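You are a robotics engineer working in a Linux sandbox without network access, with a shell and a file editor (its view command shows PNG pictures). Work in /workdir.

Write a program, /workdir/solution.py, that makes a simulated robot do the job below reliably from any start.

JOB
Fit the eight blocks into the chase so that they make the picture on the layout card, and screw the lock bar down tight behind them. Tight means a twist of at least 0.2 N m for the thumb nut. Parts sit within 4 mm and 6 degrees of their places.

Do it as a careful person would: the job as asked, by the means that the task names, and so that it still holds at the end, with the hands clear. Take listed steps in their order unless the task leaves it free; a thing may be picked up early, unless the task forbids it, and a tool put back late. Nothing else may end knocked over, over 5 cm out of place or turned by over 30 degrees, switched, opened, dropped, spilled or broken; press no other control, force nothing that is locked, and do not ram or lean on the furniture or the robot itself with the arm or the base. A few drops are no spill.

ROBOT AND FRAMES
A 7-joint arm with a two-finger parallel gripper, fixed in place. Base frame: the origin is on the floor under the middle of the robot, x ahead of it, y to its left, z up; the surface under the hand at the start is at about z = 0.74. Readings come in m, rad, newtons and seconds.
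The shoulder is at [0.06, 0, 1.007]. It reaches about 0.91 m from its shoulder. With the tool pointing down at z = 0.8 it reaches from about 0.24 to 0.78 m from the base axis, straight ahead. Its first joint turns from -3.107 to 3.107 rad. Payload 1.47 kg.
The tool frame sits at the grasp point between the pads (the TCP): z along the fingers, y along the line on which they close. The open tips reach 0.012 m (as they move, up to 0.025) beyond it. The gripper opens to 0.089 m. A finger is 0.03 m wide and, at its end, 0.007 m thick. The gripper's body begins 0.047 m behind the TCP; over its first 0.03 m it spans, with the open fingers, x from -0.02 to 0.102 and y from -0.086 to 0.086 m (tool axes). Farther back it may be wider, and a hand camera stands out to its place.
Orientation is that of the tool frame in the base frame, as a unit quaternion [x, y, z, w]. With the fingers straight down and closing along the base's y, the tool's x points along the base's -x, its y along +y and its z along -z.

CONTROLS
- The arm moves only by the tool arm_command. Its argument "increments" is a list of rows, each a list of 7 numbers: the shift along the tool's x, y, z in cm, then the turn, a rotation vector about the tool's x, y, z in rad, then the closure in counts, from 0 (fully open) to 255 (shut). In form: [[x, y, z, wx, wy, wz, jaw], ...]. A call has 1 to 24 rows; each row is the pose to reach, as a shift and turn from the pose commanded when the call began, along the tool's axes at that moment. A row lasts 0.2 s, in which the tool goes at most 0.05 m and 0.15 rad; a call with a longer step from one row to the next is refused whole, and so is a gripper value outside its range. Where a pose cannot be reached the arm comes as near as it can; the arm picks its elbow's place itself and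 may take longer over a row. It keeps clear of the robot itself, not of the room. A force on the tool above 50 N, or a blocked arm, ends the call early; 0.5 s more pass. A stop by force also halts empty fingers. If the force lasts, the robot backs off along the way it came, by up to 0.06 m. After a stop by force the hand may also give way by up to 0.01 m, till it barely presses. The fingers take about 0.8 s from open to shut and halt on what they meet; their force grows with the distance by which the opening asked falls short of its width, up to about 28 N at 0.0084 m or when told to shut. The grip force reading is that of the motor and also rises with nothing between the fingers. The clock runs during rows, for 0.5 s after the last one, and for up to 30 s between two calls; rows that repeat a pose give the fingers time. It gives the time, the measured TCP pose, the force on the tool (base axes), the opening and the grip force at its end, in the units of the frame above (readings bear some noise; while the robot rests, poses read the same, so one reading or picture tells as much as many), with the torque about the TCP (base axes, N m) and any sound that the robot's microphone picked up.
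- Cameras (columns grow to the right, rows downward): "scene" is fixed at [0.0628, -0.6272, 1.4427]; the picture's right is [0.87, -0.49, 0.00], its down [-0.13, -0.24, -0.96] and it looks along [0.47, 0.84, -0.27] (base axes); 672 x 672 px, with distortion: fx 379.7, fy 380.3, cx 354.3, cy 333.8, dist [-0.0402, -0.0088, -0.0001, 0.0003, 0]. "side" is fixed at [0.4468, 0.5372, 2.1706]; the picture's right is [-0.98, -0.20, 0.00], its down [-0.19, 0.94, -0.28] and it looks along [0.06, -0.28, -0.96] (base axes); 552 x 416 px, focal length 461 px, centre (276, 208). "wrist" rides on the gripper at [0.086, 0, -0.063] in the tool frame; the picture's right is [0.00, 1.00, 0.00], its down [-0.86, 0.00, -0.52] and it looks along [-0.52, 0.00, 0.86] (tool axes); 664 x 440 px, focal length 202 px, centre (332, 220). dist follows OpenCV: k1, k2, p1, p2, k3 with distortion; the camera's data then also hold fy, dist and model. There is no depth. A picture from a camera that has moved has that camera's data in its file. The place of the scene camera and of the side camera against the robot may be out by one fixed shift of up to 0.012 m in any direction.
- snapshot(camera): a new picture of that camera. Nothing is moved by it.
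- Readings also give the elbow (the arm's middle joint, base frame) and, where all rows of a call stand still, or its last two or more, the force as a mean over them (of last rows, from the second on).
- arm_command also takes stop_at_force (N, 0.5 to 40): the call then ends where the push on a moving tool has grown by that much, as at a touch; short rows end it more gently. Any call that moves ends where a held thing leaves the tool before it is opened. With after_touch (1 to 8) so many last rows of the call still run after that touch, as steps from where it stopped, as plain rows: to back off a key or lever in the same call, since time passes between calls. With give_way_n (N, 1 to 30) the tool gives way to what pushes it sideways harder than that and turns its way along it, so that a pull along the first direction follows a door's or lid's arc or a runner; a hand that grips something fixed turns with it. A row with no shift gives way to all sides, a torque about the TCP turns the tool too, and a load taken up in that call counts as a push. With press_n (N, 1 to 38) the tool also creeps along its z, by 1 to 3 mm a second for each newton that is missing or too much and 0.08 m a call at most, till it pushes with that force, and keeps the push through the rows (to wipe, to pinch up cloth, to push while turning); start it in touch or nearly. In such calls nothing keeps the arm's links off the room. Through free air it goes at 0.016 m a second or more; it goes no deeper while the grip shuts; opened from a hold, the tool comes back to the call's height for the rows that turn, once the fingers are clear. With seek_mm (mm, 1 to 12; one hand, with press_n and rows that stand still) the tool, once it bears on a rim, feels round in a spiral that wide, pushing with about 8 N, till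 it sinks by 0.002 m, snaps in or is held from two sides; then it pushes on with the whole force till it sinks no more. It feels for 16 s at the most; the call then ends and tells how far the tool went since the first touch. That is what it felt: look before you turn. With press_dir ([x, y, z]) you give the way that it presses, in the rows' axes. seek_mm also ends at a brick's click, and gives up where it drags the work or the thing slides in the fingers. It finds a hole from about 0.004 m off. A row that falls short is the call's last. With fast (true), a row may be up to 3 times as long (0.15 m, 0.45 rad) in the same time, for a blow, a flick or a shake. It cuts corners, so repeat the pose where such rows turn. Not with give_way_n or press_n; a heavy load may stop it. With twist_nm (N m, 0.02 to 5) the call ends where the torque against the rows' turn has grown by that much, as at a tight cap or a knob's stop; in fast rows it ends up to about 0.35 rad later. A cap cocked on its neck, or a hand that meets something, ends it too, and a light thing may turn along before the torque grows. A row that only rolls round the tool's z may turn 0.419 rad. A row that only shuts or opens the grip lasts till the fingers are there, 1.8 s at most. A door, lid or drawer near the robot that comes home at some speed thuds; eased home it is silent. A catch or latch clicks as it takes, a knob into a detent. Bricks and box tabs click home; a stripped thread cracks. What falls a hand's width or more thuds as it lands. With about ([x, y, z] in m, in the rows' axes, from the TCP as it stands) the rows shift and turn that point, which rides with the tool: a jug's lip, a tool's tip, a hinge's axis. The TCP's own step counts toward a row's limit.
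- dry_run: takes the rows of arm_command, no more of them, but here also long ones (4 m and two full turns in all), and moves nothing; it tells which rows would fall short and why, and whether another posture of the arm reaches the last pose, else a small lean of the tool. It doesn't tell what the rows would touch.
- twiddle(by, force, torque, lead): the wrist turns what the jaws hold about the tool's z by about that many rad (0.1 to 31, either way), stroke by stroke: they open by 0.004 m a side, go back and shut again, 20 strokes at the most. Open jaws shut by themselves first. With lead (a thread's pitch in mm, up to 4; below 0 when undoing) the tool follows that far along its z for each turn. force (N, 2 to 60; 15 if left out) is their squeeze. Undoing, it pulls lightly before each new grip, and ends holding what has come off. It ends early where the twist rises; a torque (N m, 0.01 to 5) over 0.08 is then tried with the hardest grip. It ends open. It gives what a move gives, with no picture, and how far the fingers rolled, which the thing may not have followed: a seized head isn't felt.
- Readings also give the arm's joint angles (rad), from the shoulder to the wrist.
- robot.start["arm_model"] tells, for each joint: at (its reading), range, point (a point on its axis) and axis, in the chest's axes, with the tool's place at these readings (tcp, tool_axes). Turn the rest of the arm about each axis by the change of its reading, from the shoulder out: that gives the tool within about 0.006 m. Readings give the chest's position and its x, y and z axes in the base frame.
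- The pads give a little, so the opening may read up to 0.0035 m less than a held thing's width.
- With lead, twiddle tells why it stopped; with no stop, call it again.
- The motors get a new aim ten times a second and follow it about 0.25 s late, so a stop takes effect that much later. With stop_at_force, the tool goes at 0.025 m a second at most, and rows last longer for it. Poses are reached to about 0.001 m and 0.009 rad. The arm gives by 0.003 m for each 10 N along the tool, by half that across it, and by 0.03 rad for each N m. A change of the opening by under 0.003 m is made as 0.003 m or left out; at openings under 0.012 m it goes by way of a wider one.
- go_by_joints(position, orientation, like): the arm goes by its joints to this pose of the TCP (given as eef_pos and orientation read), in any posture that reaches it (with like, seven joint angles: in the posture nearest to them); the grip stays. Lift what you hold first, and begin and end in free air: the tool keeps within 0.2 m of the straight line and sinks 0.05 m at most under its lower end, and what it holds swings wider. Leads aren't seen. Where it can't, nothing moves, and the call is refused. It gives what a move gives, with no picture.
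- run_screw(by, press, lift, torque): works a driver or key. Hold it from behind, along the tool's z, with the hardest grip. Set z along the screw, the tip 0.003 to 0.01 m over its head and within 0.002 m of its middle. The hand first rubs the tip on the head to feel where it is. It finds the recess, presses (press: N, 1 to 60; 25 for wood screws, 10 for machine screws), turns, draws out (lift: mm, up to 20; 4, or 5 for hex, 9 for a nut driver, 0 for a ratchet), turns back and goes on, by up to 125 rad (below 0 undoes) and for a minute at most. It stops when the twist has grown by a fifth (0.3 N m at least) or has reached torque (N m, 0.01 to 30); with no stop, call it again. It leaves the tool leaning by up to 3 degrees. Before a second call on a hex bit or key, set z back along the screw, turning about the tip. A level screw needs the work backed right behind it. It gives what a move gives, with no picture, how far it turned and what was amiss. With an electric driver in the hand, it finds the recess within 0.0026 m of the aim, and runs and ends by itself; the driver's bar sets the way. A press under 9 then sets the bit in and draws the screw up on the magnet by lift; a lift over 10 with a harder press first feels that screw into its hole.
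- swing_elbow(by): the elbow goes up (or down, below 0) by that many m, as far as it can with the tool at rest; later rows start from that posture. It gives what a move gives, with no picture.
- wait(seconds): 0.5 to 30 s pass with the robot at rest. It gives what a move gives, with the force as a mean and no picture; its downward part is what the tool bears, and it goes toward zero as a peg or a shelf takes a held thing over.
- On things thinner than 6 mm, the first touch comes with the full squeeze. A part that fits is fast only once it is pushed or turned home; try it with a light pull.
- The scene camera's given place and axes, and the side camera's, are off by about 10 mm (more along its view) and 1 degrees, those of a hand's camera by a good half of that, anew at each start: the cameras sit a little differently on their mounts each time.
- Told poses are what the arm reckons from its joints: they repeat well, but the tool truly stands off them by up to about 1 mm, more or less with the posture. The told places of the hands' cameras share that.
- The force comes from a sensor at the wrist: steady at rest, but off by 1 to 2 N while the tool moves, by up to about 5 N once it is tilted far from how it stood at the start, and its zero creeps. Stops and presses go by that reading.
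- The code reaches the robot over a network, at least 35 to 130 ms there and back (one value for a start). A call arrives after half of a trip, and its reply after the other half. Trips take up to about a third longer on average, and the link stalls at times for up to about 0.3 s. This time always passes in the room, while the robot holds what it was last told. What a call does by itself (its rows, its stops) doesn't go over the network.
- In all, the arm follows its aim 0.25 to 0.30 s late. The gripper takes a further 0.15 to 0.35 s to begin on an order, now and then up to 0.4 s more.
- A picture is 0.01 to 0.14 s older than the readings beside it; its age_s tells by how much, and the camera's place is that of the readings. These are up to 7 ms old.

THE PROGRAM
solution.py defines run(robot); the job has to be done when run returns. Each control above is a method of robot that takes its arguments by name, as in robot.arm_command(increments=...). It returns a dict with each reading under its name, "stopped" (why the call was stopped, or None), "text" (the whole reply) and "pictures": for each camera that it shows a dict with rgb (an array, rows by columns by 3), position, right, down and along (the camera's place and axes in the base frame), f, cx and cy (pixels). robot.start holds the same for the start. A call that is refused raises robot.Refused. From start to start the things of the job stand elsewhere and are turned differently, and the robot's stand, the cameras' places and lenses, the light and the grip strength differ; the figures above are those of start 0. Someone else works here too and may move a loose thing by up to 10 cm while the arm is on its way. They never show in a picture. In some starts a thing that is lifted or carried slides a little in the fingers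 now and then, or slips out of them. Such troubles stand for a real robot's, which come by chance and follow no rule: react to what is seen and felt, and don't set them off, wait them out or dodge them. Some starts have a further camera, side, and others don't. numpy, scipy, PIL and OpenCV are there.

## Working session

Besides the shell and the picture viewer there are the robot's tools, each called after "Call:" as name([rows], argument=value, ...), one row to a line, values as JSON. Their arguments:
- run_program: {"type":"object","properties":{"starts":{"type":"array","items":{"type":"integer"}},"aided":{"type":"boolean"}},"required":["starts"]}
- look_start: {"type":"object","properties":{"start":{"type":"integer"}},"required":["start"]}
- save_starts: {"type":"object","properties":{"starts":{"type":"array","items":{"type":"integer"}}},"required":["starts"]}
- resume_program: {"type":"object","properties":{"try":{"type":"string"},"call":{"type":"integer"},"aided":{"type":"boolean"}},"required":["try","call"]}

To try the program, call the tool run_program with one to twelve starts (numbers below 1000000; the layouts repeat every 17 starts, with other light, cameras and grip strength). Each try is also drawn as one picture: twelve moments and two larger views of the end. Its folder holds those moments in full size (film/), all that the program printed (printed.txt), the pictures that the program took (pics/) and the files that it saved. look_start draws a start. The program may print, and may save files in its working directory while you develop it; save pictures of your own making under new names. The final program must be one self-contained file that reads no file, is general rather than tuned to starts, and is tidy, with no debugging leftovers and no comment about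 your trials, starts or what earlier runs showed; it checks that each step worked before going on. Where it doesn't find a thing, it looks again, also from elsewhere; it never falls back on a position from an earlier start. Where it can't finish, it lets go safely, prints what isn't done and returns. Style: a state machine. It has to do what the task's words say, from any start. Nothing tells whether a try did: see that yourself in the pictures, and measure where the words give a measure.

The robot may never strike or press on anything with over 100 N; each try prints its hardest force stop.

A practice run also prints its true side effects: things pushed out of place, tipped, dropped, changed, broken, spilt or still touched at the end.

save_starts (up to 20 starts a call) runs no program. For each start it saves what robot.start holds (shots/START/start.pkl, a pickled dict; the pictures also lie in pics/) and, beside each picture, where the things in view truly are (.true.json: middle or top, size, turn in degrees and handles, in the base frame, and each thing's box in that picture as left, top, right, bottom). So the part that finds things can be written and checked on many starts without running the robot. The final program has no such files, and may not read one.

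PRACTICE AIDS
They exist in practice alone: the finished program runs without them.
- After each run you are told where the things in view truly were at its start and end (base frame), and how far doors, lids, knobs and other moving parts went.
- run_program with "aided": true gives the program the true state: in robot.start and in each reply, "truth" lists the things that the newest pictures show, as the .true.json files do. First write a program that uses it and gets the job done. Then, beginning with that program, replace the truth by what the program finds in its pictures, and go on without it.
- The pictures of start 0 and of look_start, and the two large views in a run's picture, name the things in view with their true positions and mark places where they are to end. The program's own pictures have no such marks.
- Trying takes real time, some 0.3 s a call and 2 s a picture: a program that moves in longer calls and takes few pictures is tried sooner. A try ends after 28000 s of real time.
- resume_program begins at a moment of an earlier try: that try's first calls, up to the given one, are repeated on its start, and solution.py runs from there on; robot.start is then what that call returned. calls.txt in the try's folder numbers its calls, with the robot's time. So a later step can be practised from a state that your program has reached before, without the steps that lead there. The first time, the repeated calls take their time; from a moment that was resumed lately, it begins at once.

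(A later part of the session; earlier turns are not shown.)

```bash
cd /workdir && cat src/70_job.py; cat dev/debug.py dev/lib.py dev/ed.py dev/res.py dev/mk.sh
```

```text
# --------------------------------------------------------------------------- the job

SURVEY_HEIGHT = 1.07
MOST_TRIES = 16
MOST_TROUBLES = 40
SEATED, TIGHT, FIRM = 0.12, 0.23, 0.32  # twists on a thumb nut, N m


class Job:
    """The state machine: each state is a method that returns the next one."""

    def __init__(self, robot):
        self.arm = Arm(robot)
        self.chain = self.arm.chain
        self.world = World()
        self.planner = Planner(self.world, self.chain)
        self.part = None
        self.grip = None
        self.aside = False
        self.hold = None
        self.searches = 0
        self.pushes = 0

    def run(self):
        state, troubles = self.locate, 0
        while state is not None:
            try:
                state = state()
            except (Trouble, self.arm.robot.Refused) as trouble:
                troubles += 1
                print(f"Trouble: {trouble}")
                state = self.recover if troubles < MOST_TROUBLES else self.finish

    # Moving and looking

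    def look(self):
        return self.arm.snapshot(self.world.eye)

    def holding(self):
        return self.hold is not None and abs(self.arm.gap - self.grip.width) < 5 * MM

    def check_hold(self):
        if self.hold is not None and not self.holding():
            raise Trouble(f"the {self.part.name} slipped out of the fingers")

    def go(self, poses):
        arrived = self.arm.follow(poses + poses[-1:])
        self.check_hold()
        if not arrived:
            raise Trouble(f"the arm was stopped: {self.arm.reply['stopped']}")

    def travel(self, goal):
        held = cargo = None
        if self.hold is not None:
            held, cargo = self.part, carry(self.hold, body_points(self.part.boxes))
        self.go(self.planner.route(self.arm.aim, goal, self.arm.gap, held, cargo))

    def feel(self, goal, force=3.0):
        met = self.arm.feel(goal, force)
        self.check_hold()
        return met

    def rise(self):
        """Go straight up till the finger tips, and what they hold, pass over everything."""
        lowest = carry(self.arm.tool, hand_points(round(self.arm.gap / MM)))[:, 2].min()
        if self.hold is not None:
            lowest = (self.arm.tool @ self.hold)[2, 3]
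        short = self.world.table + CARRY_HEIGHT - lowest
        if short > 3 * MM:
            self.arm.line(raised(self.arm.aim, short), 0.008)
            self.check_hold()

    def station(self, bearing, distance=0.5, height=SURVEY_HEIGHT):
        return self.chain.posed([distance, bearing, height, 0, 0, -0.45])

    def chase_bearing(self):
        return self.chain.polar(self.world.chase @ DOWN)[1]

    # States

    def locate(self):
        """Find the chase and the card from high up."""
        arm, world, views = self.arm, self.world, []
        arm.line(at_height(arm.aim, max(arm.aim[2, 3], SURVEY_HEIGHT + 0.02)))
        first = self.chain.polar(arm.aim)[1]
        arm.jump(self.station(first, 0.42, SURVEY_HEIGHT + 0.02))

        def view_from(bearing):
            self.go(self.chain.sweep(self.chain.polar(arm.aim),
                                     self.chain.polar(self.station(bearing, 0.46))))
            views.append(self.look())

        for turn in (0, 0.5, -0.5, -1.0, 1.0, 1.5, -1.5):
            view_from(first + turn)
            world.eye.balance(views[0])
            world.find_chase(views, arm.tool[:2, 3])
            if world.chase is not None:
                break
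        else:
            raise Trouble("the chase was not found")
        for turn in (-0.55, 0.55, 0):
            view_from(self.chase_bearing() + turn)
        world.eye.balance(views[-1])
        world.calibrate(views, 0.2 * MM)
        world.find_card(views)
        if world.card is None:
            raise Trouble("the layout card was not found")
        self.overview = views
        return self.calibrate

    def calibrate(self):
        """See the chase from several sides, to learn how the camera sits on the hand."""
        world, views = self.world, list(self.overview)
        for point, yaw, lean in (((0, 0.03, 0.09), np.pi / 2, -0.45), ((0, 0.04, 0.05), np.pi / 2, 0),
                                 ((-0.01, 0.07, 0.05), 0, 0), ((0.05, 0.07, 0.07), 0, -0.45),
                                 ((0.01, 0.07, 0.05), np.pi, 0),
                                 ((-0.05, 0.07, 0.07), np.pi, -0.45)):
            tool = world.chase @ tips_at(point, yaw, FULL_GAP, lean)
            if world.room(tool, FULL_GAP) > 0.01 and self.chain.solve(tool) is not None:
                self.travel(tool)
                views.append(self.look())
        if not (world.calibrate(views, 3 * MM) and world.calibrate(views, 3 * MM)):
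            raise Trouble("the views of the chase disagree")
        world.find_card(self.overview)
        world.search(world.parts, self.overview, world.chase[:2, 3], 0.65, 1.25)
        return self.choose

    def survey(self):
        """Look over the table for the parts whose places are not known."""
        world = self.world
        self.searches += 1
        distance, height = ((0.46, SURVEY_HEIGHT), (0.4, 0.95), (0.58, 1.0))[self.searches % 3]
        views = []
        for turn in (0, 0.5, 1.0, -0.5, -1.0):
            tool = self.station(self.chase_bearing() + turn, distance, height)
            if world.room(tool, self.arm.gap) > 0.015:
                self.travel(tool)
                views.append(self.look())
                lost = [part for part in world.loose() if part.pose is None]
                world.search(lost, views, world.chase[:2, 3], 0.65, 1.25)
                if self.part.pose is not None:
                    break
        return self.choose

    def choose(self):
        """Take the next part, and a grip that fits it or at least moves it to a better spot."""
        world, planner = self.world, self.planner
        if not world.loose() or world.loose()[0].tries >= MOST_TRIES:
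            return self.finish
        self.part = part = world.loose()[0]
        part.tries += 1
        if part.pose is None:
            return self.survey
        strays = [other for other in world.loose()[1:]
                  if other.pose is not None and world.in_chase(other)]
        self.grip = None if strays else planner.pick(part, part.pose, planner.fitting_grips(part))
        self.aside = self.grip is None
        if self.aside:
            self.part, self.grip = planner.clearing(strays[-1] if strays else part)
        return self.approach

    def approach(self):
        """Hover over the part and see that it, and the room around it, are as planned."""
        part, planned = self.part, self.part.pose
        self.travel(self.planner.lifted(planned) @ self.grip.tool)
        self.arm.open_to(self.grip.opening)
        if part not in self.world.observe(self.look()):
            part.pose = None
            return self.choose
        if part.kind == "nut":
            part.pose = shift(*part.pose[:3, 3], yaw_of(planned))
        if (apart(part.pose, planned) > 0.01 or abs(wrap(yaw_of(part.pose) - yaw_of(planned))) > 0.2
                or not self.planner.workable(part, part.pose, self.grip, self.grip.opening)):
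            return self.choose
        return self.grasp

    def grasp(self):
        arm, world, part, grip = self.arm, self.world, self.part, self.grip
        tool = part.pose @ grip.tool
        arm.line(at_height(tool, arm.aim[2, 3]))
        if arm.feel(tool, 4.0, 4 * MM):
            raise Trouble(f"the fingers met something on the way down to the {part.name}")
        arm.settle(tool, 0.7 * MM)
        fit = world.trace_part(self.look(), part, part.pose, 2 * MM)
        if fit.agreement < 0.6 or apart(fit.pose, part.pose) > 2.5 * MM:
            raise Trouble(f"the {part.name} has been moved")
        arm.open_to(0)
        if abs(arm.gap - grip.width) > 3 * MM:
            raise Trouble(f"the fingers did not shut on the {part.name}")
        fit = world.trace_part(self.look(), part, fit.pose, 2 * MM)
        part.pose, part.fitted = fit.pose, False
        self.hold = inverse(arm.tool) @ fit.pose
        self.rise()
        return self.set_aside if self.aside else self.bring

    def see_hold(self, view):
        """Measure how the held part sits in the fingers; it can slide and swing between them."""
        part, before = self.part, self.hold
        pivot = shift(z=tip_reach(self.grip.width) - 5 * MM)
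        bodies = self.world.surroundings(part)

        def fit_from(start, reaches):
            return fit_marks(view, lambda x: view.tool @ pivot @ nudge(x) @ inverse(pivot) @ start,
                             (2 * MM, 0.1 * MM, 3 * MM, 0.003, 0.02, 0.003), part.marks, reaches,
                             **bodies)

        fit = fit_from(before, (2, 1.5))
        if fit.trace.agreement(view.tool @ before) > max(0.7, fit.agreement - 0.1):
            fit.pose = view.tool @ before
        elif fit.agreement < 0.8:
            fits = [fit_from(pivot @ nudge([x, 0, z, 0, swing, 0]) @ inverse(pivot) @ before,
                             (6, 3, 1.5, 1.5))
                    for x in (0, -4 * MM, 4 * MM) for z in (0, 4 * MM) for swing in (0, -0.15, 0.15)]
            fit = max(fits + [fit], key=lambda one: one.agreement)
        if fit.agreement < 0.6:
            return False
        self.hold = inverse(view.tool) @ fit.pose
        part.pose = fit.pose
        return True

    def bring(self):
        """Carry the part over its place and measure it there, together with the chase."""
        world, part = self.world, self.part
        if part.kind == "nut":
            yaw = np.mean(self.planner.stroke(part))
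            self.hold = self.hold @ shift(yaw=yaw_of(inverse(self.hold)) - yaw)
        self.travel(self.planner.lifted(self.planner.goal(part, self.grip)) @ inverse(self.hold))
        view = self.look()
        if not self.see_hold(view):
            return self.set_aside
        world.observe(view, part)
        self.grip = replace(self.grip, tool=inverse(self.hold))
        if tilt_of(self.grip.tool @ DOWN) > 0.1:
            return self.set_aside
        return {"block": self.seat_block, "bar": self.seat_bar, "nut": self.start_nut}[part.kind]

    def held_at(self, x, y, z):
        """The tool pose that has the held part at an offset from its place in the chase."""
        return self.world.chase @ shift(x, y, z) @ self.part.home @ inverse(self.hold)

    def held_offset(self):
        return (inverse(self.world.chase @ self.part.home) @ self.arm.tool @ self.hold)[:3, 3]

    def slide(self, way, force):
        """Move along the chase's axes till something is met."""
        return self.feel(shift(*self.world.chase[:3, :3] @ way) @ self.arm.aim, force)

    def seat_block(self):
        arm, part, back = self.arm, self.part, self.grip.set_back
        x, y = self.planner.entry(part, back)
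        side = 1 if part.home[0, 3] > 0 else -1
        arm.settle(self.held_at(x, y, RELIEF_TOP + 2 * MM))
        if self.feel(self.held_at(x, y, WALL_TOP + 3 * MM)):
            raise Trouble(f"the {part.name} caught on a neighbour")
        if abs(part.home[0, 3] + part.boxes[:, 0]).max() > INNER - 2 * MM:
            x = -0.3 * side * MM
        self.feel(self.held_at(x, y, WALL_TOP + 3 * MM), 6.0)
        if self.feel(self.held_at(x, y, 2 * MM), 5.0):
            raise Trouble(f"the {part.name} caught on the chase")
        if not back:
            self.slide([0, -y - 4 * MM, 0], 5.0)
            self.slide([0, MM, 0], 5.0)
        self.slide([side * 4 * MM, 0, 0], 4.0)
        if not back:
            self.slide([0, -3 * MM, 0], 5.0)
        self.slide([0, 0, -4 * MM], 4.0)
        self.let_go()
        self.pushes = 0
        return self.inspect

    def let_go(self):
        self.part.pose = shift(*(self.arm.tool @ self.hold)[:3, 3], yaw_of(self.arm.tool @ self.hold))
        self.hold = None
        self.arm.open_to(self.grip.width + RELEASE)
        self.rise()

    def inspect(self):
        """See whether the part lies in its place."""
        arm, world, part = self.arm, self.world, self.part
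        arm.line(at_height(arm.aim, part.pose[2, 3] + 0.07) @ shift(-0.01))
        if world.room(arm.aim, FULL_GAP) > FINGER_ROOM:
            arm.open_to(FULL_GAP)
        if part not in world.observe(self.look()):
            raise Trouble(f"the {part.name} is not where it was put")
        x, y, z, _, _, turn = np.abs(world.offset_of(part))
        if (part.kind == "block" and world.lag_of(part) > (0.8 + 0.3 * self.pushes) * MM
                and self.pushes < 4 and max(x, z) < 4 * MM and y < 0.025 and turn < 0.15):
            return self.push_home
        if not world.in_place(part):
            raise Trouble(f"the {part.name} lies beside its place")
        part.fitted = True
        left = [other.kind for other in world.loose()]
        return self.choose if part.kind in left or part.kind == "bar" else self.review

    def review(self):
        """See from both sides that all that was fitted still lies in its place."""
        world = self.world
        unseen = [part for part in world.parts if part.fitted]
        for x, yaw in ((-0.01, 0), (0.01, np.pi)):
            if unseen:
                self.travel(world.chase @ tips_at([x, 0.09, 0.06], yaw, FULL_GAP))
                self.arm.open_to(FULL_GAP)
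                seen = world.observe(self.look())
                unseen = [part for part in unseen if not (part in seen and world.in_place(part))]
        for part in unseen:
            print(f"The {part.name} has left its place.")
            part.fitted, part.pose = False, None
        return self.choose

    def push_home(self):
        arm, part = self.arm, self.part
        tool = self.planner.pusher(part)
        self.pushes += 1
        arm.open_to(0)
        self.travel(raised(tool, 0.03))
        arm.settle(raised(tool, 0.021), 0.7 * MM)
        if self.feel(tool):
            raise Trouble(f"the fingers met something behind the {part.name}")
        self.slide([0, -self.world.lag_of(part) - 9 * MM, 0], 7.0)
        self.slide([0, 2 * MM, 0], 7.0)
        part.pose = self.world.chase @ part.home
        self.rise()
        arm.line(shift(*(part.pose - arm.aim)[:2, 3]) @ arm.aim)
        return self.inspect

    def lower_on_studs(self):
        """Lower the held part over the studs, feeling for them if it lands on their tops."""
        arm, top = self.arm, STUD_TOP - self.part.home[2, 3]
        arm.settle(self.held_at(0, 0, top + 2 * MM), 0.35 * MM)
        self.feel(self.held_at(0, 0, -3 * MM), 7.0)
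        if self.held_offset()[2] > top - 3.5 * MM:
            arm.follow([arm.aim] * 2, press_n=8, seek_mm=3)
            self.check_hold()
        return self.held_offset()[2]

    def seat_bar(self):
        if self.lower_on_studs() > 2.5 * MM:
            raise Trouble("the lock bar caught on the way down")
        self.let_go()
        return self.inspect

    def start_nut(self):
        if self.lower_on_studs() > STUD_TOP - BAR_TOP - 3.5 * MM:
            raise Trouble(f"the {self.part.name} did not go on its stud")
        self.part.pose, self.hold = self.arm.tool @ self.hold, None
        return self.screw_nut

    def screw_nut(self):
        """Run the nut down stroke by stroke, then tighten it slowly by its twist."""
        arm, nut = self.arm, self.part
        end, begin = self.planner.stroke(nut)
        trim = np.zeros(2)

        def stroke(angle, step, twist):
            """Take a new grip and turn. Tells whether the nut held against that twist."""
            arm.open_to(NUT_WIDTH + RELEASE)
            tool = shift(*trim) @ self.planner.twister(nut, (begin + end + angle) / 2)
            arm.roll(yaw_of(inverse(arm.aim) @ tool), 0.35)
            arm.line(tool)
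            idle = arm.force
            arm.open_to(0)
            if abs(arm.gap - NUT_WIDTH) > 2 * MM:
                raise Trouble(f"the {nut.name} is not on its stud")
            held = not arm.roll(angle, step, twist_nm=twist)
            trim[:] = np.clip(trim + 0.06 * MM * (arm.force - idle)[:2], -2 * MM, 2 * MM)
            return held and "torque" in arm.reply["stopped"]

        short, stalls = min(0.6, begin - end), 0
        for _ in range(int(9 * 2 * np.pi / (begin - end))):
            if stroke(begin - end, 0.22, SEATED):
                stalls += 1
                nut.tight = stroke(short, 0.04, TIGHT) and stroke(short, 0.04, TIGHT)
                if nut.tight or stalls > 5:
                    break
            else:
                stalls = 0
        stroke(short, 0.04, FIRM)
        nut.pose = self.world.chase @ nut.home
        arm.open_to(NUT_WIDTH + RELEASE)
        self.rise()
        return self.inspect

    def set_aside(self):
        """Put the held part down on a free spot of the table."""
        arm, part = self.arm, self.part
        self.grip = replace(self.grip, tool=inverse(self.hold))
        spot = self.planner.free_spot(part, self.grip, arm.tool)
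        self.travel(self.planner.lifted(spot) @ self.grip.tool)
        view = self.look()
        self.see_hold(view)
        self.world.observe(view, part)
        tool = spot @ inverse(self.hold)
        arm.line(raised(tool, 0.03))
        self.feel(raised(tool, -4 * MM), 4.0)
        self.let_go()
        return self.choose

    def recover(self):
        """Get clear and look at how things lie now."""
        arm, world = self.arm, self.world
        if self.part is None:
            return self.locate
        if self.holding():
            self.rise()
            self.part.tries += 1
            return self.set_aside if self.aside or self.part.tries % 4 == 0 else self.bring
        if self.hold is not None:
            self.hold, self.part.pose = None, None
        elif arm.reply["gripper_force"] > 10 and arm.gap > 3 * MM:
            arm.open_to(arm.gap + RELEASE)
        arm.line(at_height(arm.aim, max(arm.aim[2, 3], world.table + 0.1)), 0.008)
        arm.open_to(FULL_GAP)
        world.observe(self.look())
        return self.choose

    def finish(self):
        """Put down what is held, take the hand away and tell how far the job got."""
        arm, world = self.arm, self.world
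        try:
            if self.holding():
                self.feel(at_height(arm.aim, world.table))
                self.let_go()
            self.hold = None
            arm.open_to(arm.gap + RELEASE)
            arm.line(at_height(arm.aim, SURVEY_HEIGHT))
        except (Trouble, arm.robot.Refused) as trouble:
            print(f"Trouble: {trouble}")
        undone = [f"the {part.name} is not {'tight' if part.fitted else 'in its place'}"
                  for part in world.parts
                  if not part.fitted or (part.kind == "nut" and not part.tight)]
        print("Not done: " + "; ".join(undone) if undone else "Done: the forme is locked up.")


def run(robot):
    Job(robot).run()


# ---- development only
import pickle as _pk, time as _tm, traceback as _tb
np.set_printoptions(suppress=True, linewidth=200, precision=1)
_LOG = []; _S = dict(job=None, truth=None, calls=0, state='')
def _mm(pose): return np.round(six_of(pose) * [1e3, 1e3, 1e3, 57.3, 57.3, 57.3], 1)
_out = open('dbg.txt', 'w') if __name__ != 'solution' else None; _print = print
def print(*a):
    _print(*a, file=_out, flush=True)
    if str(a[0]).startswith(('Trouble', 'CRASH', 'Done', 'Not done', 'The ', 'cpu')): _print(*a)
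class _Spy:
    def __init__(s, r): s._r = r
    def __getattr__(s, n):
        a = getattr(s._r, n)
        if n in ('start', 'Refused'): return a
        def f(*x, **k):
            o = a(*x, **k); _S['calls'] += 1
            if n == 'snapshot': _S['truth'] = o.get('truth'); _S['pic'] = dict(o['pictures']['wrist']); _S['pic']['rgb'] = cv2.imencode('.jpg', np.uint8(_S['pic']['rgb']), [cv2.IMWRITE_JPEG_QUALITY, 98, cv2.IMWRITE_JPEG_SAMPLING_FACTOR, cv2.IMWRITE_JPEG_SAMPLING_FACTOR_444])[1].ravel()
            j = _S['job']
            if n not in ('snapshot',) and (o.get('stopped') or any(q in k for q in ('stop_at_force', 'press_n', 'twist_nm', 'torque'))):
                where = ''
                if j.world.chase is not None and j.part is not None:
                    T = rigid(Rotation.from_quat(o['orientation']).as_matrix(), o['eef_pos'])
                    where = _mm(inverse(j.world.chase @ j.part.home) @ T @ (j.hold if j.hold is not None else DOWN))
                    F = np.array(o['force']) @ j.world.chase[:3, :3]
                    st = (o.get('stopped') or '')
                    print(f"    #{_S['calls']} {n[:4]} {where} F{F} gap {o['finger_gap']*1e3:.1f}", 'TWIST%s' % k['twist_nm'] if 'torque grew' in st else 'TOUCH' if 'changed by as much' in st else st[:150])
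            return o
        return f
_look = Job.look
def look(s):
    v = _look(s); w = s.world
    _LOG.append(dict(tag=_S['state'], pic=_S['pic'], p=v.tool[:3, 3], R=v.tool[:3, :3], gap=s.arm.gap, q=s.arm.joints, truth=_S['truth'], call=_S['calls'],
                     mount=w.eye.mount, gains=w.eye.gains, chase=w.chase, card=w.card, table=w.table, hold=s.hold, part=s.part and s.part.name, width=s.grip and s.grip.width,
                     poses=[(p.pose, p.fitted) for p in w.parts]))
    return v
Job.look = look
_see = Job.see_hold
def see_hold(s, view):
    h = s.hold; ok = _see(s, view); print('    hold', ok, 'change', _mm(inverse(h) @ s.hold)); return ok
Job.see_hold = see_hold
def _wrap(name):
    f = getattr(Job, name)
    def g(s):
        _S['state'] = name
        if name not in ('choose',): print(f"[{s.arm.reply['clock']:.0f}s #{_S['calls']} v{len(_LOG)}] {name} {s.part.name if s.part else ''}", (f'w{s.grip.width*1e3:.0f} back{s.grip.set_back*1e3:.0f} aside{int(s.aside)} {_mm(s.grip.tool@DOWN)}' if name == 'grasp' else ''), (f'q {np.round(s.arm.joints,1)}' if name in('grasp','seat_block') else ''))
        r = f(s)
        if name == 'calibrate': print('    mount', _mm(s.world.eye.mount), 'table %.4f' % s.world.table, 'card', _mm(inverse(s.world.chase) @ s.world.card), 'missing', [p.name for p in s.world.parts if p.pose is None])
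        if name == 'inspect' and s.part.pose is not None: print('    offset', _mm(inverse(s.world.chase @ s.part.home) @ s.part.pose))
        return r
    setattr(Job, name, g)
for _n in 'locate calibrate survey choose approach grasp bring seat_block seat_bar start_nut screw_nut inspect push_home set_aside recover finish review right_part'.split():
    if hasattr(Job, _n): _wrap(_n)
def run(robot):
    job = Job(_Spy(robot)); _S['job'] = job; t0 = _tm.process_time()
    try: job.run()
    except Exception: print('CRASH', _tb.format_exc())
    finally:
        w = job.world
        print('cpu', round(_tm.process_time() - t0), 'views', len(_LOG))
        if w.chase is not None: print('CHASE', *np.round([*w.chase[:3, 3], yaw_of(w.chase)], 5).tolist())
        _pk.dump(_LOG, open('log.pkl', 'wb'))
import glob,pickle,sys,os,time
exec(compile(''.join(open(f).read() for f in sorted(glob.glob('/workdir/src/*.py'))),'/workdir/build.py','exec'))
open('/workdir/build.py','w').write(''.join(open(f).read() for f in sorted(glob.glob('/workdir/src/*.py'))))
np.set_printoptions(suppress=True,linewidth=180,precision=3)
def old_views(run,eye):
    L=pickle.load(open(f'/workdir/runs/{run}/log.pkl','rb'));out=[]
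    for l in L:
        v=View(l['pic'],rigid(l['R'],l['p']),l['gap'],eye);v.tag=l['tag'];v.truth=l['truth'];v.q=l['q'];out.append(v)
    return out
def eye1():
    e=Eye();g=pickle.load(open('/workdir/dev/g1.pkl','rb'));e.mount=nudge([g['c%d'%i] for i in range(6)]);return e
def grid(ims,cols):
    ims=list(ims)
    while len(ims)%cols: ims.append(ims[0]*0)
    return np.vstack([np.hstack(ims[i:i+cols]) for i in range(0,len(ims),cols)])
def save(name,rgb): cv2.imwrite('/workdir/view/'+name,np.uint8(np.clip(rgb,0,255))[:,:,::-1])
def truth_pose(t):
    p=shift(*t['centre'][:2],t['foot_top_z'][0],np.radians(t['yaw']))
    return p@shift(0,0.005) if t['name']=='lock bar' else p
def all_truth(V):
    T={}
    for v in V:
        for t in v.truth: T[(t['name'],round(t['centre'][0],2),round(t['centre'][1],2))]=t
    return list(T.values())
RUNS=[os.path.basename(r) for r in sorted(glob.glob('/workdir/runs/00[78]_*'))]
def crop(v,P,half=40,s=5,fit=None):
    c=np.round(v.project(np.array([P]))[0]);M=np.float32([[s,0,-(c[0]-half)*s],[0,s,-(c[1]-half)*s]])
    im=cv2.warpAffine(v.raw,M,(2*half*s,2*half*s),flags=cv2.INTER_CUBIC)
    if fit is not None and len(fit.trace.points):
        t=fit.trace;m=t.misses(fit.pose)
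        for u,p,mm in zip(t.pixels,v.project(carry(fit.pose,t.points)),m):
            cv2.circle(im,tuple(np.int32((u-c+half)*s)),1,(0,255,0) if abs(mm)<.8 else (255,0,0),-1)
            if abs(mm)>=.8: cv2.circle(im,tuple(np.int32((p-c+half)*s)),1,(255,255,255),-1)
        cv2.putText(im,f'{fit.agreement:.2f}',(4,16),0,.6,(255,255,255),2)
    return im
def load(run):
    """list of (view, world, log entry)"""
    out=[]
    for l in pickle.load(open(f'/workdir/runs/{run}/log.pkl','rb')):
        w=World.__new__(World);w.__dict__.update(_W.__dict__);w.eye=Eye();w.parts=[replace(p,pose=a,fitted=b) for p,(a,b) in zip(_W.parts,l['poses'])]
        w.eye.mount,w.eye.gains,w.chase,w.card,w.table=l['mount'],l['gains'],l['chase'],l['card'],l['table']
        pic=dict(l['pic'])
        if pic['rgb'].ndim==1: pic['rgb']=cv2.imdecode(pic['rgb'],1)
        v=View(pic,rigid(l['R'],l['p']),l['gap'],w.eye);v.tag=l['tag'];v.truth=l['truth'];v.l=l;v.w=w
        v.part=next((p for p in w.parts if p.name==l['part']),None);out.append(v)
    return out
_W=World()
def mm(pose): return np.round(six_of(pose)*[1e3,1e3,1e3,57.3,57.3,57.3],1)
def sub(p,a,b,cnt=1):
    s=open(p).read(); assert a in s,(p,a); open(p,'w').write(s.replace(a,b,cnt))
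def cut(p,a,b,new=''):
    s=open(p).read(); i=s.index(a); j=s.index(b,i) if b else len(s); open(p,'w').write(s[:i]+new+s[j:])
import glob
H,T,V,W,A,P,J=[glob.glob('/workdir/src/%d_*.py'%n)[0] for n in (10,20,30,40,50,60,70)];D='/workdir/dev/debug.py'
"""python3 res.py RUN CALL body.py : builds solution.py that resumes with the world state of that run"""
import sys,pickle,base64,subprocess
run,call,body=sys.argv[1],int(sys.argv[2]),sys.argv[3]
L=[l for l in pickle.load(open(f'/workdir/runs/{run}/log.pkl','rb')) if l['call']<=call];l=dict(L[-1]);del l['pic'],l['truth']
s=pickle.load(open('/workdir/shots/%d/start.pkl'%(int(run.split('start')[1])%17),'rb'))
s={k:v for k,v in s.items() if k!='text'};s['pictures']={'wrist':{'position':s['pictures']['wrist']['position']}}
open('/tmp/extra.py','w').write(f'''
import base64 as _b
_l, _s0 = _pk.loads(_b.b64decode({base64.b64encode(pickle.dumps((l,s)))!r}))
_init = Job.__init__
def init(s, robot):
    real = robot.start; robot.start = _s0; _init(s, robot); w = s.world; _S['calls'] = {call}; _S['job'] = s
    s.arm.note(robot.wait(seconds=0.5)); s.arm.aim = s.arm.tool; s.arm.jaw = int(np.interp(s.arm.gap, JAW_GAPS, JAW_COUNTS))
    w.eye.mount, w.eye.gains, w.chase, w.card, w.table = _l['mount'], _l['gains'], _l['chase'], _l['card'], _l['table']
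    w.on_table = lambda *a: True
    for p, (pose, fitted) in zip(w.parts, _l['poses']): p.pose, p.fitted = pose, fitted
    s.part = next((p for p in w.parts if p.name == _l['part']), None); s.hold = _l['hold']
    if s.hold is not None: s.grip = Grip(inverse(s.hold), _l['width'], 0); s.arm.jaw = 255
Job.__init__ = init
'''+open(body).read())
subprocess.run(['sh','/workdir/dev/mk.sh','/tmp/extra.py'])
cd /workdir; cat src/*.py dev/debug.py $1 > solution.py; python3 -c "import solution"
```

```bash
cd /workdir && ls runs/016_start27 runs/016_start27/* | head -60; cat runs/016_start27/dbg.txt | head -150
```

```text
runs/016_start27/calls.txt
runs/016_start27/dbg.txt
runs/016_start27/film.png
runs/016_start27/log.pkl
runs/016_start27/printed.txt
runs/016_start27/solution.py

runs/016_start27:
calls.txt
dbg.txt
film
film.png
log.pkl
pics
printed.txt
solution.py

runs/016_start27/film:
00_0s.png
01_23s.png
02_59s.png
03_83s.png
04_109s.png
05_137s.png
06_181s.png
07_233s.png
08_291s.png
09_368s.png
10_485s.png
11_599s.png

runs/016_start27/pics:
000_scene.json
000_scene.png
000_side.json
000_side.png
000_wrist.json
000_wrist.png
005_wrist.json
005_wrist.png
007_wrist.json
007_wrist.png
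010_wrist.json
010_wrist.png
012_wrist.json
012_wrist.png
015_wrist.json
015_wrist.png
017_wrist.json
017_wrist.png
020_wrist.json
020_wrist.png
022_wrist.json
022_wrist.png
024_wrist.json
024_wrist.png
027_wrist.json
027_wrist.png
031_wrist.json
031_wrist.png
[0s #0 v0] locate   
[20s #14 v5] calibrate   
    mount [-0.6 -2.2  3.6  0.6  0.2  0.4] table 0.7410 card [  8.  289.6 -10.   -0.    0.  -12.5] missing []
[40s #27 v10] approach short block  
[54s #35 v11] grasp short block w26 back0 aside0 [ -0.9   0.   37.5   0.    0.  180. ] q [-0.6 -0.4  0.2  2.9  0.1  0.6 -0.4]
    #37 arm_ [154.9 -94.9  27.8   0.1   0.1  69.6] F[0.  0.  0.2] gap 39.6 
[63s #44 v13] bring short block  
    hold True change [ 0.4 -0.1  0.1  0.  -0.3  0. ]
[67s #46 v14] seat_block short block  q [-0.  -0.3  0.2  2.8  0.1  0.6 -1.7]
    #49 arm_ [ 0.2  2.4 12.7 -0.2  0.3  0.1] F[ 0.3 -0.3  0. ] gap 25.7 
    #50 arm_ [ 0.2  2.4 12.8 -0.2  0.3  0.1] F[ 0.5 -0.1  0.1] gap 25.7 
    #51 arm_ [ 0.6  2.7  2.1 -0.3 -0.3 -0. ] F[ 3.1 -0.2  1.1] gap 25.7 
    #52 arm_ [ 0.6  0.1  2.6 -0.1 -0.3  0.1] F[ 0.2  1.2 -0.5] gap 25.7 TOUCH
    #53 arm_ [ 0.6  0.2  2.6 -0.2 -0.4  0.1] F[2.5 0.  0.3] gap 25.7 
    #54 arm_ [ 0.5  0.2  2.5 -0.3 -0.5  0.1] F[0.3 0.2 0. ] gap 25.7 TOUCH
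    #55 arm_ [ 0.5  0.1  2.6  0.3 -0.1  0.1] F[ 2.3  3.6 -1.3] gap 25.7 
    #56 arm_ [ 0.6  0.2  0.2  0.2 -0.2  0.2] F[ 1.3  2.5 -0.6] gap 25.7 TOUCH
[83s #58 v14] inspect short block  
    offset [-0.2 -0.2  0.2  0.   0.  -0.2]
[89s #66 v15] approach small square block  
[94s #69 v16] grasp small square block w26 back0 aside0 [ 4.   0.  37.5  0.   0.  -0. ] q [-0.4  0.2 -0.1  2.2  0.   0.7 -1.5]
    #71 arm_ [232.6  53.4  27.    0.2   0.5 137.7] F[-0.3  0.1  0.1] gap 39.6 
[104s #77 v18] bring small square block  
    hold True change [ 1.3  0.   1.2 -0.   0.2 -0. ]
[109s #79 v19] seat_block small square block  q [-0.1 -0.2  0.2  2.8  0.1  0.6  1.3]
    #86 arm_ [ 1.1  2.2 13.  -0.1 -0.2 -0.2] F[0.4 0.2 0.1] gap 25.7 
    #87 arm_ [ 1.1  2.2 13.1 -0.1 -0.2 -0.2] F[ 0.3 -0.1  0.2] gap 25.7 
    #88 arm_ [ 1.2  2.3  1.6 -0.1 -0.2 -0.2] F[0.1 0.3 0.2] gap 25.7 
    #89 arm_ [ 0.9  0.   2.1  0.1  0.1 -0.1] F[-0.3  1.3  0.5] gap 25.7 TOUCH
    #90 arm_ [ 1.5  0.3  1.6  0.1  0.  -0.1] F[0.1 0.5 0.2] gap 25.7 
    #91 arm_ [-0.7  0.1  1.8  0.1 -0.1 -0.1] F[0.5 0.6 0.1] gap 25.7 TOUCH
    #92 arm_ [-0.8 -0.1  2.4  0.4 -0.1 -0.1] F[-0.3  3.8 -0.7] gap 25.7 
    #93 arm_ [-0.5  0.3  1.5  0.7 -0.  -0.1] F[ 0.7  2.3 -0.2] gap 25.7 TOUCH
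[128s #95 v19] inspect small square block  
    offset [-1.6 -0.2  0.   0.   0.  -0.3]
[130s #98 v20] approach corner block  
[138s #102 v21] grasp corner block w52 back0 aside0 [11.1  0.  35.   0.   0.  -0. ] q [ 0.1  0.2  0.4  2.2 -0.1  0.7 -0.8]
    #104 arm_ [-210.9  136.2   23.8    0.1    0.1  153.5] F[0.2 0.5 0.5] gap 66.0 
[149s #111 v23] bring corner block  
    hold True change [-0.8  0.1 -1.1 -0.   0.1 -0. ]
[155s #114 v24] seat_block corner block  q [-0.1 -0.2  0.   2.7  0.   0.6  1.2]
    #121 arm_ [ 0.5  3.  13.3  0.1  0.1  0.2] F[-0.   0.7 -0.1] gap 51.6 
    #122 arm_ [-0.   2.  13.2  0.1  0.1  0.2] F[ 0.1  0.4 -0.1] gap 51.6 
    #123 arm_ [-1.4  2.4  6.7  0.1  0.3  0.2] F[-1.1  0.5 -0.7] gap 51.6 TOUCH
Trouble: the corner block caught on the chase
[165s #123 v24] recover corner block  
[166s #124 v24] bring corner block  
    hold True change [-0.1 -0.   0.6  0.   0.2  0. ]
[168s #126 v25] seat_block corner block  q [-0.1 -0.2  0.   2.7 -0.   0.6  1.3]
    #129 arm_ [ 1.2  2.6 13.2 -0.2 -0.2 -0.3] F[0.1 0.3 0. ] gap 51.6 
    #130 arm_ [ 0.   2.9 13.1 -0.2 -0.2 -0.2] F[-0.1  0.4  0. ] gap 51.6 
    #131 arm_ [-0.9  2.9  7.3  0.2 -0.2 -0.1] F[-0.1  0.5  0.3] gap 51.6 TOUCH
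Trouble: the corner block caught on the chase
[174s #131 v25] recover corner block  
[176s #132 v25] bring corner block  
    hold True change [-0. -0. -0.  0.  0.  0.]
[177s #134 v26] seat_block corner block  q [-0.1 -0.2  0.   2.7  0.   0.6  1.2]
    #137 arm_ [ 1.   3.  12.7  0.2 -0.2 -0.1] F[0.1 0.4 0.1] gap 51.6 
    #138 arm_ [-0.4  2.4 12.9  0.2 -0.2 -0.1] F[ 0.   0.5 -0.1] gap 51.6 
    #139 arm_ [-0.6  2.9  7.8  0.1 -0.1 -0.1] F[-2.5  0.2  1.9] gap 51.6 TOUCH
Trouble: the corner block caught on the chase
[183s #139 v26] recover corner block  
[185s #140 v26] set_aside corner block  
    hold True change [ 0.9 -0.1  0.2 -0.  -0.2  0. ]
    #146 arm_ [126.4 -24.1 -10.6  -0.    0.1  53.1] F[-0.2  0.1  0.8] gap 51.6 TOUCH
[197s #148 v27] approach corner block  
[200s #151 v28] grasp corner block w52 back0 aside0 [11.1  0.  35.   0.   0.  -0. ] q [-0.2 -0.  -0.2  2.5 -0.   0.6 -0. ]
    #153 arm_ [133.8 -15.6  25.3   0.1   0.1  52.9] F[-0.1  0.1  0.4] gap 65.5 
[208s #158 v30] bring corner block  
    hold True change [-0.1 -0.  -1.8  0.  -1.4  0. ]
[211s #160 v31] seat_block corner block  q [-0.1 -0.2  0.   2.7  0.   0.6  1.2]
    #163 arm_ [ 0.2  1.5 12.8 -0.1 -0.1 -0.2] F[-0.1  0.4  0.3] gap 51.6 
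    #164 arm_ [-0.6  3.  12.7 -0.1 -0.1 -0.2] F[0.1 0.4 0.3] gap 51.6 
    #165 arm_ [-1.   1.9  1.7 -0.1  0.2 -0.1] F[-1.7 -0.1  0.2] gap 51.6 
    #166 arm_ [-1.  -0.2  2.6  0.3  0.2 -0. ] F[-0.6  0.2  0.4] gap 51.6 TOUCH
    #167 arm_ [-1.   0.5  2.4  0.2  0.3  0.1] F[-1.2 -0.   0.2] gap 51.6 
    #168 arm_ [-0.9  0.8  2.3  0.1  0.2 -0.1] F[-0.9  0.6  0. ] gap 51.6 TOUCH
    #169 arm_ [-1.  -0.   2.4  0.5  0.2  0.1] F[-1.5  4.4 -1.2] gap 51.6 
    #170 arm_ [-1.  -0.2  0.4  0.6  0.3  0.1] F[-2.   3.3 -0.2] gap 51.6 TOUCH
[226s #172 v31] inspect corner block  
    offset [ 0.6  0.1  0.2  0.   0.  -0.3]
[228s #175 v32] approach long block  
[234s #178 v33] grasp long block w78 back0 aside0 [ 0.   6.  28.8  0.   0.  90. ] q [ 0.3  0.4  0.3  2.  -0.2  0.8  1.9]
    #180 arm_ [-218.3  158.4   17.6   -0.2    0.     9.5] F[0.3 0.3 0.6] gap 88.8 
[243s #186 v35] bring long block  
    #187 arm_ [-27.5  32.7  35.4   0.1  -0.1 -13.9] F[0.1 0.6 0.7] gap 0.0 stopped in row 12: the held thing left the tool; the commanded pose is now the measured one
Trouble: the long block slipped out of the fingers
[247s #187 v35] recover long block  
[250s #190 v36] survey long block  
[270s #209 v41] survey long block  
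[297s #225 v46] survey long block  
[322s #243 v51] survey long block  
[342s #258 v56] survey long block  
[368s #273 v61] survey long block  
[393s #291 v66] survey long block  
[410s #301 v71] survey long block  
[436s #317 v76] survey long block  
[464s #338 v81] survey long block  
[488s #358 v86] survey long block  
[510s #369 v91] survey long block  
[536s #389 v96] survey long block  
[554s #399 v101] survey long block  
[577s #410 v106] survey long block  
[597s #422 v111] finish long block  
Not done: the long block is not in its place; the branch block is not in its place; the zigzag block is not in its place; the large square block is not in its place; the hook block is not in its place; the lock bar is not in its place; the left thumb nut is not in its place; the right thumb nut is not in its place
cpu 34 views 111
CHASE 0.3635 0.01231 0.75103 -1.33449
```

View /workdir/start0/pics/000_wrist.png

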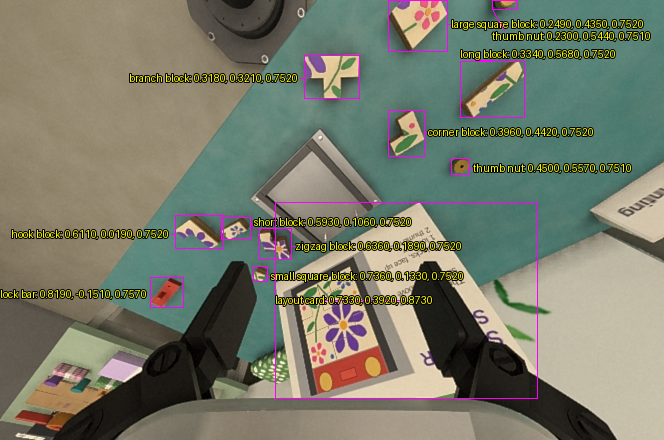

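```bash
cd /workdir && grep -B3 -A3 "left the tool\|slipped" runs/01[56]_*/dbg.txt | cut -c1-220 | sed 's/runs\/0//; s/dbg.txt//' | head -150
```

```text
15_start17/-[822s #633 v73] approach lock bar  
15_start17/-[831s #636 v74] grasp lock bar w12 back0 aside1 [ 0.  0. 44.  0.  0. -0.] q [ 0.9  0.7 -0.4  1.5  0.3  1.   1.2]
15_start17/-    #638 arm_ [-0.9  0.8 43.3 -0.2  0.2  0.2] F[ 0.2  0.7 -0.1] gap 26.4 
15_start17/:    #643 arm_ [-0.7  0.9 35.6  0.2 -0.1  0.2] F[0.2 0.5 0. ] gap 0.0 stopped in row 5: the held thing left the tool; the commanded pose is now the measured one
15_start17/:Trouble: the lock bar slipped out of the fingers
15_start17/-[839s #643 v76] recover lock bar  
15_start17/-[846s #651 v77] survey lock bar  
15_start17/-[850s #653 v78] approach lock bar  
--
15_start17/-[875s #668 v82] approach lock bar  
15_start17/-[886s #676 v83] grasp lock bar w12 back0 aside1 [ 0.  0. 44.  0.  0. -0.] q [ 0.9  0.7 -0.4  1.5  0.3  1.   1.2]
15_start17/-    #678 arm_ [-1.   0.2 44.1  0.  -0.1  0.1] F[ 0.3  0.5 -0.1] gap 25.5 
15_start17/:    #683 arm_ [-0.8  0.3 35.3  0.  -0.   0.1] F[0.5 0.5 0.4] gap 0.0 stopped in row 5: the held thing left the tool; the commanded pose is now the measured one
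15_start17/:Trouble: the lock bar slipped out of the fingers
15_start17/-[894s #683 v85] recover lock bar  
15_start17/-[901s #691 v86] survey lock bar  
15_start17/-[905s #693 v87] approach lock bar  
15_start17/-[915s #701 v88] grasp lock bar w12 back0 aside0 [ 0.  0. 44.  0.  0. -0.] q [ 0.9  0.7 -0.4  1.5  0.3  1.   1.2]
15_start17/-    #703 arm_ [-0.6 -0.3 43.5 -0.1 -0.   0.3] F[0.7 0.2 0.4] gap 26.4 
15_start17/:    #718 arm_ [-0.2  1.  37.   0.1  0.   0.3] F[0.7 0.3 0.2] gap 0.0 stopped in row 5: the held thing left the tool; the commanded pose is now the measured one
15_start17/:Trouble: the lock bar slipped out of the fingers
15_start17/-[930s #718 v90] recover lock bar  
15_start17/-[933s #721 v91] survey lock bar  
15_start17/-[938s #723 v92] approach lock bar  
--
15_start17/-    #728 arm_ [-0.2  0.2 44.1 -0.1 -0.   0.2] F[0.5 0.3 0.4] gap 26.0 
15_start17/-    #738 arm_ [-1.9  0.1 10.1 -0.3  0.   0. ] F[ 0.2  1.6 -2.2] gap 12.1 stopped in row 5: the force on the tool passed its limit at 50 N (the readings are from after the stop); the commanded pos
15_start17/-[956s #738 v95] bring lock bar  
15_start17/:    #739 arm_ [ 0.3 -1.5 35.5  0.1  0.   0. ] F[ 0.3  0.  -0.1] gap 0.0 stopped in row 2: the held thing left the tool; the commanded pose is now the measured one
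15_start17/:Trouble: the lock bar slipped out of the fingers
15_start17/-[957s #739 v95] recover lock bar  
15_start17/-[960s #742 v96] survey lock bar  
15_start17/-[964s #744 v97] approach lock bar  
15_start17/-[976s #752 v98] grasp lock bar w12 back0 aside1 [ 0.  0. 44.  0.  0. -0.] q [ 0.9  0.7 -0.4  1.5  0.3  1.   1.2]
15_start17/-    #754 arm_ [-3.4  0.1 43.7 -0.   0.1  0.1] F[0.5 0.2 0.1] gap 26.0 
15_start17/:    #764 arm_ [-3.6  0.5 35.1  0.1  0.  -0. ] F[0.3 0.7 0.1] gap 0.0 stopped in row 5: the held thing left the tool; the commanded pose is now the measured one
15_start17/:Trouble: the lock bar slipped out of the fingers
15_start17/-[988s #764 v100] recover lock bar  
15_start17/-[991s #767 v101] approach lock bar  
15_start17/-[998s #775 v102] grasp lock bar w12 back0 aside0 [ 0.  0. 44.  0.  0. -0.] q [ 0.9  0.7 -0.4  1.5  0.3  1.   1.2]
15_start17/-    #777 arm_ [-2.9 -0.1 43.2 -0.1 -0.   0.1] F[0.5 0.4 0.3] gap 26.4 
15_start17/:    #782 arm_ [-3.5  2.4 38.2  0.5 -0.   0. ] F[0.3 0.2 0.6] gap 0.0 stopped in row 5: the held thing left the tool; the commanded pose is now the measured one
15_start17/:Trouble: the lock bar slipped out of the fingers
15_start17/-[1006s #782 v104] recover lock bar  
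15_start17/-[1012s #790 v105] survey lock bar  
15_start17/-[1017s #792 v106] finish lock bar  
--
15_start22/-[752s #589 v100] grasp lock bar w12 back0 aside1 [  0.   0.  44.   0.   0. 180.] q [ 1.1  1.6 -1.8  1.6  1.6  1.8 -2.2]
15_start22/-    #591 arm_ [   0.4   -0.6   44.    -0.1   -0.1 -179.7] F[-0.7 -0.1  0.3] gap 26.4 
15_start22/-[759s #596 v102] set_aside lock bar  
15_start22/:    #597 arm_ [-43.3  -2.   35.7   0.   -0.3 -14.3] F[-0.4 -0.3  0.4] gap 0.0 stopped in row 3: the held thing left the tool; the commanded pose is now the measured one
15_start22/:Trouble: the lock bar slipped out of the fingers
15_start22/-[761s #597 v102] recover lock bar  
15_start22/-[764s #600 v103] survey lock bar  
15_start22/-[768s #602 v104] approach lock bar  
--
15_start22/-[844s #648 v118] grasp lock bar w12 back0 aside0 [  0.   0.  44.   0.   0. 180.] q [ 1.1  1.4 -1.6  1.6  1.4  1.6 -2.2]
15_start22/-    #650 arm_ [  -0.5   -0.3   44.1   -0.    -0.3 -179.9] F[-0.4  0.3  0.6] gap 25.9 
15_start22/-[852s #655 v120] bring lock bar  
15_start22/:    #656 arm_ [ 0.6  1.1 36.9  0.2  0.1 -0.1] F[-0.3  0.3  0.3] gap 0.0 stopped in row 2: the held thing left the tool; the commanded pose is now the measured one
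15_start22/:Trouble: the lock bar slipped out of the fingers
15_start22/-[854s #656 v120] recover lock bar  
15_start22/-[856s #659 v121] finish lock bar  
15_start22/-Not done: the lock bar is not in its place; the left thumb nut is not in its place; the right thumb nut is not in its place
--
16_start18/-[446s #367 v56] grasp hook block w26 back18 aside0 [  4.   13.   37.5   0.    0.  180. ] q [-0.3  0.1 -0.4  2.4  0.1  0.7  1.3]
16_start18/-    #369 arm_ [366.4 -97.9  27.4   0.    0.  -31.6] F[-0.2 -0.1 -0.4] gap 39.1 
16_start18/-[457s #379 v58] bring hook block  
16_start18/:    #380 arm_ [ 247.7   -2.5   35.4   -0.    -0.4 -136.8] F[-0.3  0.1  0. ] gap 0.0 stopped in row 13: the held thing left the tool; the commanded pose is now the measured one
16_start18/:Trouble: the hook block slipped out of the fingers
16_start18/-[460s #380 v58] recover hook block  
16_start18/-[467s #388 v59] approach hook block  
16_start18/-[470s #391 v60] grasp hook block w26 back18 aside0 [  4.   13.   37.5   0.    0.  180. ] q [-0.2  0.1 -0.2  2.4  0.   0.7  0.5]
--
16_start21/-[63s #52 v11] grasp short block w26 back0 aside0 [ -0.9   0.   37.5   0.    0.  180. ] q [ 0.3  0.2  0.1  2.3 -0.   0.7  0.4]
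16_start21/-    #54 arm_ [190.6 -73.4  27.4   0.1   0.2  46.9] F[ 0.2 -0.1  0.1] gap 39.6 
16_start21/-[71s #59 v13] bring short block  
16_start21/:    #60 arm_ [115.4 -33.5  35.    0.2  -0.1 -76.2] F[0. 0. 0.] gap 0.0 stopped in row 10: the held thing left the tool; the commanded pose is now the measured one
16_start21/:Trouble: the short block slipped out of the fingers
16_start21/-[74s #60 v13] recover short block  
16_start21/-[77s #63 v14] approach short block  
16_start21/-[82s #66 v15] grasp short block w26 back0 aside0 [ -0.9   0.   37.5   0.    0.  180. ] q [ 0.3  0.2  0.1  2.3 -0.   0.7  0.8]
--
16_start21/-[129s #104 v20] grasp small square block w26 back0 aside0 [ 4.   0.  37.5  0.   0.  -0. ] q [ 0.3  0.4  0.1  2.  -0.   0.8  0.2]
16_start21/-    #106 arm_ [168.8   0.7  26.4   0.1   0.1  60.2] F[0. 0. 0.] gap 39.1 
16_start21/-[144s #121 v22] bring small square block  
16_start21/:    #122 arm_ [105.2   4.3  35.3   0.1  -0.2  39.3] F[-0.4  0.1 -0.4] gap 0.0 stopped in row 4: the held thing left the tool; the commanded pose is now the measured one
16_start21/:Trouble: the small square block slipped out of the fingers
16_start21/-[145s #122 v22] recover small square block  
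16_start21/-[150s #127 v23] approach small square block  
16_start21/-[157s #135 v24] grasp small square block w26 back0 aside0 [ 4.   0.  37.5  0.   0.  -0. ] q [ 0.4  0.3  0.   2.  -0.   0.8  0.9]
--
16_start21/-[192s #169 v28] approach corner block  
16_start21/-[196s #172 v29] grasp corner block w52 back0 aside0 [ 11.1   0.   35.    0.    0.  180. ] q [ 0.7  0.5  0.2  1.8 -0.1  0.9  1. ]
16_start21/-    #174 arm_ [-180.1   54.1   25.4   -0.1    0.3   53.2] F[ 0.1 -0.1  0. ] gap 65.5 
16_start21/:    #179 arm_ [-172.4   63.7   34.3   -0.    -0.  -127.1] F[-0.1 -0.  -0.1] gap 40.3 stopped in row 6: the held thing left the tool; the commanded pose is now the measured one
16_start21/:Trouble: the corner block slipped out of the fingers
16_start21/-[206s #179 v31] recover corner block  
16_start21/-[209s #182 v32] approach corner block  
16_start21/-[213s #185 v33] grasp corner block w52 back0 aside0 [ 11.1   0.   35.    0.    0.  180. ] q [ 0.8  0.5  0.1  1.7 -0.1  0.9  1.5]
--
16_start26/-[155s #118 v21] grasp corner block w52 back0 aside0 [11.1  0.  35.   0.   0.  -0. ] q [ 1.   0.7  0.1  1.4 -0.   1.  -1.4]
16_start26/-    #120 arm_ [-253.   150.1   24.6   -0.3   -0.3 -173.8] F[ 0.3 -0.4  0. ] gap 65.5 
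16_start26/-[168s #130 v23] bring corner block  
16_start26/:    #131 arm_ [-127.4   94.2   34.3    0.7   -0.3  112.5] F[ 0.2 -0.8  0. ] gap 36.5 stopped in row 12: the held thing left the tool; the commanded pose is now the measured one
16_start26/:Trouble: the corner block slipped out of the fingers
16_start26/-[170s #131 v23] recover corner block  
16_start26/-[177s #139 v24] survey corner block  
16_start26/-[184s #146 v25] approach corner block  
--
16_start27/-[234s #178 v33] grasp long block w78 back0 aside0 [ 0.   6.  28.8  0.   0.  90. ] q [ 0.3  0.4  0.3  2.  -0.2  0.8  1.9]
16_start27/-    #180 arm_ [-218.3  158.4   17.6   -0.2    0.     9.5] F[0.3 0.3 0.6] gap 88.8 
16_start27/-[243s #186 v35] bring long block  
16_start27/:    #187 arm_ [-27.5  32.7  35.4   0.1  -0.1 -13.9] F[0.1 0.6 0.7] gap 0.0 stopped in row 12: the held thing left the tool; the commanded pose is now the measured one
16_start27/:Trouble: the long block slipped out of the fingers
16_start27/-[247s #187 v35] recover long block  
16_start27/-[250s #190 v36] survey long block  
16_start27/-[270s #209 v41] survey long block  
--
16_start30/-[425s #345 v53] approach hook block  
16_start30/-[435s #353 v54] grasp hook block w26 back18 aside0 [  4.   13.   37.5   0.    0.  180. ] q [ 0.3  0.4  0.   2.   0.   0.8 -0.6]
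16_start30/-    #355 arm_ [ 366.6 -147.4   28.2    0.     0.3   96.8] F[-0.6 -0.   0.1] gap 39.4 
16_start30/:    #365 arm_ [ 353.4 -143.3   28.9    0.2    0.1  -83.5] F[-0.6  0.2  0.1] gap 0.0 stopped in row 6: the held thing left the tool; the commanded pose is now the measured one
16_start30/:Trouble: the hook block slipped out of the fingers
16_start30/-[446s #365 v56] recover hook block  
16_start30/-[448s #368 v57] approach hook block  
16_start30/-[451s #371 v58] grasp hook block w26 back18 aside0 [  4.   13.   37.5   0.    0.  180. ] q [ 0.3  0.3  0.   2.1  0.   0.7 -0.6]
--
16_start30/-[521s #420 v66] grasp lock bar w12 back0 aside0 [ 0.  0. 44.  0.  0. -0.] q [ 0.3  0.7 -0.1  1.4  0.1  1.  -0.1]
16_start30/-    #422 arm_ [ 437.5 -113.    33.    -0.2   -0.1   58.8] F[-0.2 -0.2  0.4] gap 26.5 
16_start30/-[532s #432 v68] bring lock bar  
16_start30/:    #433 arm_ [322.2 -47.4  35.    0.2   0.1  41.6] F[-0.4 -0.3  0.3] gap 0.0 stopped in row 5: the held thing left the tool; the commanded pose is now the measured one
16_start30/:Trouble: the lock bar slipped out of the fingers
16_start30/-[534s #433 v68] recover lock bar  
16_start30/-[540s #441 v69] approach lock bar  
16_start30/-[547s #449 v70] grasp lock bar w12 back0 aside0 [ 0.  0. 44.  0.  0. -0.] q [ 0.5  0.7 -0.1  1.4  0.1  1.   0.3]
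--
16_start33/-    #314 arm_ [-321.9  -86.    24.5    0.2   -0.2   93.9] F[ 0.8 -0.2  0.1] gap 65.7 
16_start33/-[362s #319 v43] set_aside large square block  
16_start33/-    hold True change [-0. -0.  0. -0. -0. -0.]
16_start33/:    #328 arm_ [-323.8  -98.6    4.8   -0.     0.1  122. ] F[0.4 0.  0. ] gap 37.3 stopped in row 8: the held thing left the tool; the commanded pose is now the measured one
16_start33/:Trouble: the large square block slipped out of the fingers
16_start33/-[370s #328 v44] recover large square block  
16_start33/-[378s #336 v45] approach large square block  
16_start33/-[381s #339 v46] grasp large square block w52 back0 aside1 [-0.9  0.  35.   0.   0.  -0. ] q [ 1.2  0.2  0.2  2.2 -0.1  0.7  0.1]
--
16_start33/-[514s #464 v65] approach large square block  
16_start33/-[516s #467 v66] grasp large square block w52 back0 aside1 [-0.9  0.  35.   0.   0.  -0. ] q [ 1.1  0.2  0.3  2.2 -0.1  0.7  0.1]
16_start33/-    #469 arm_ [-322.8  -98.4   24.4    0.2   -0.1  121.9] F[ 0.4 -0.3  0.1] gap 65.7 
16_start33/:    #484 arm_ [-322.8  -98.8   35.3    0.    -0.1  121.7] F[ 0.4 -0.6 -0.5] gap 40.3 stopped in row 6: the held thing left the tool; the commanded pose is now the measured one
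```

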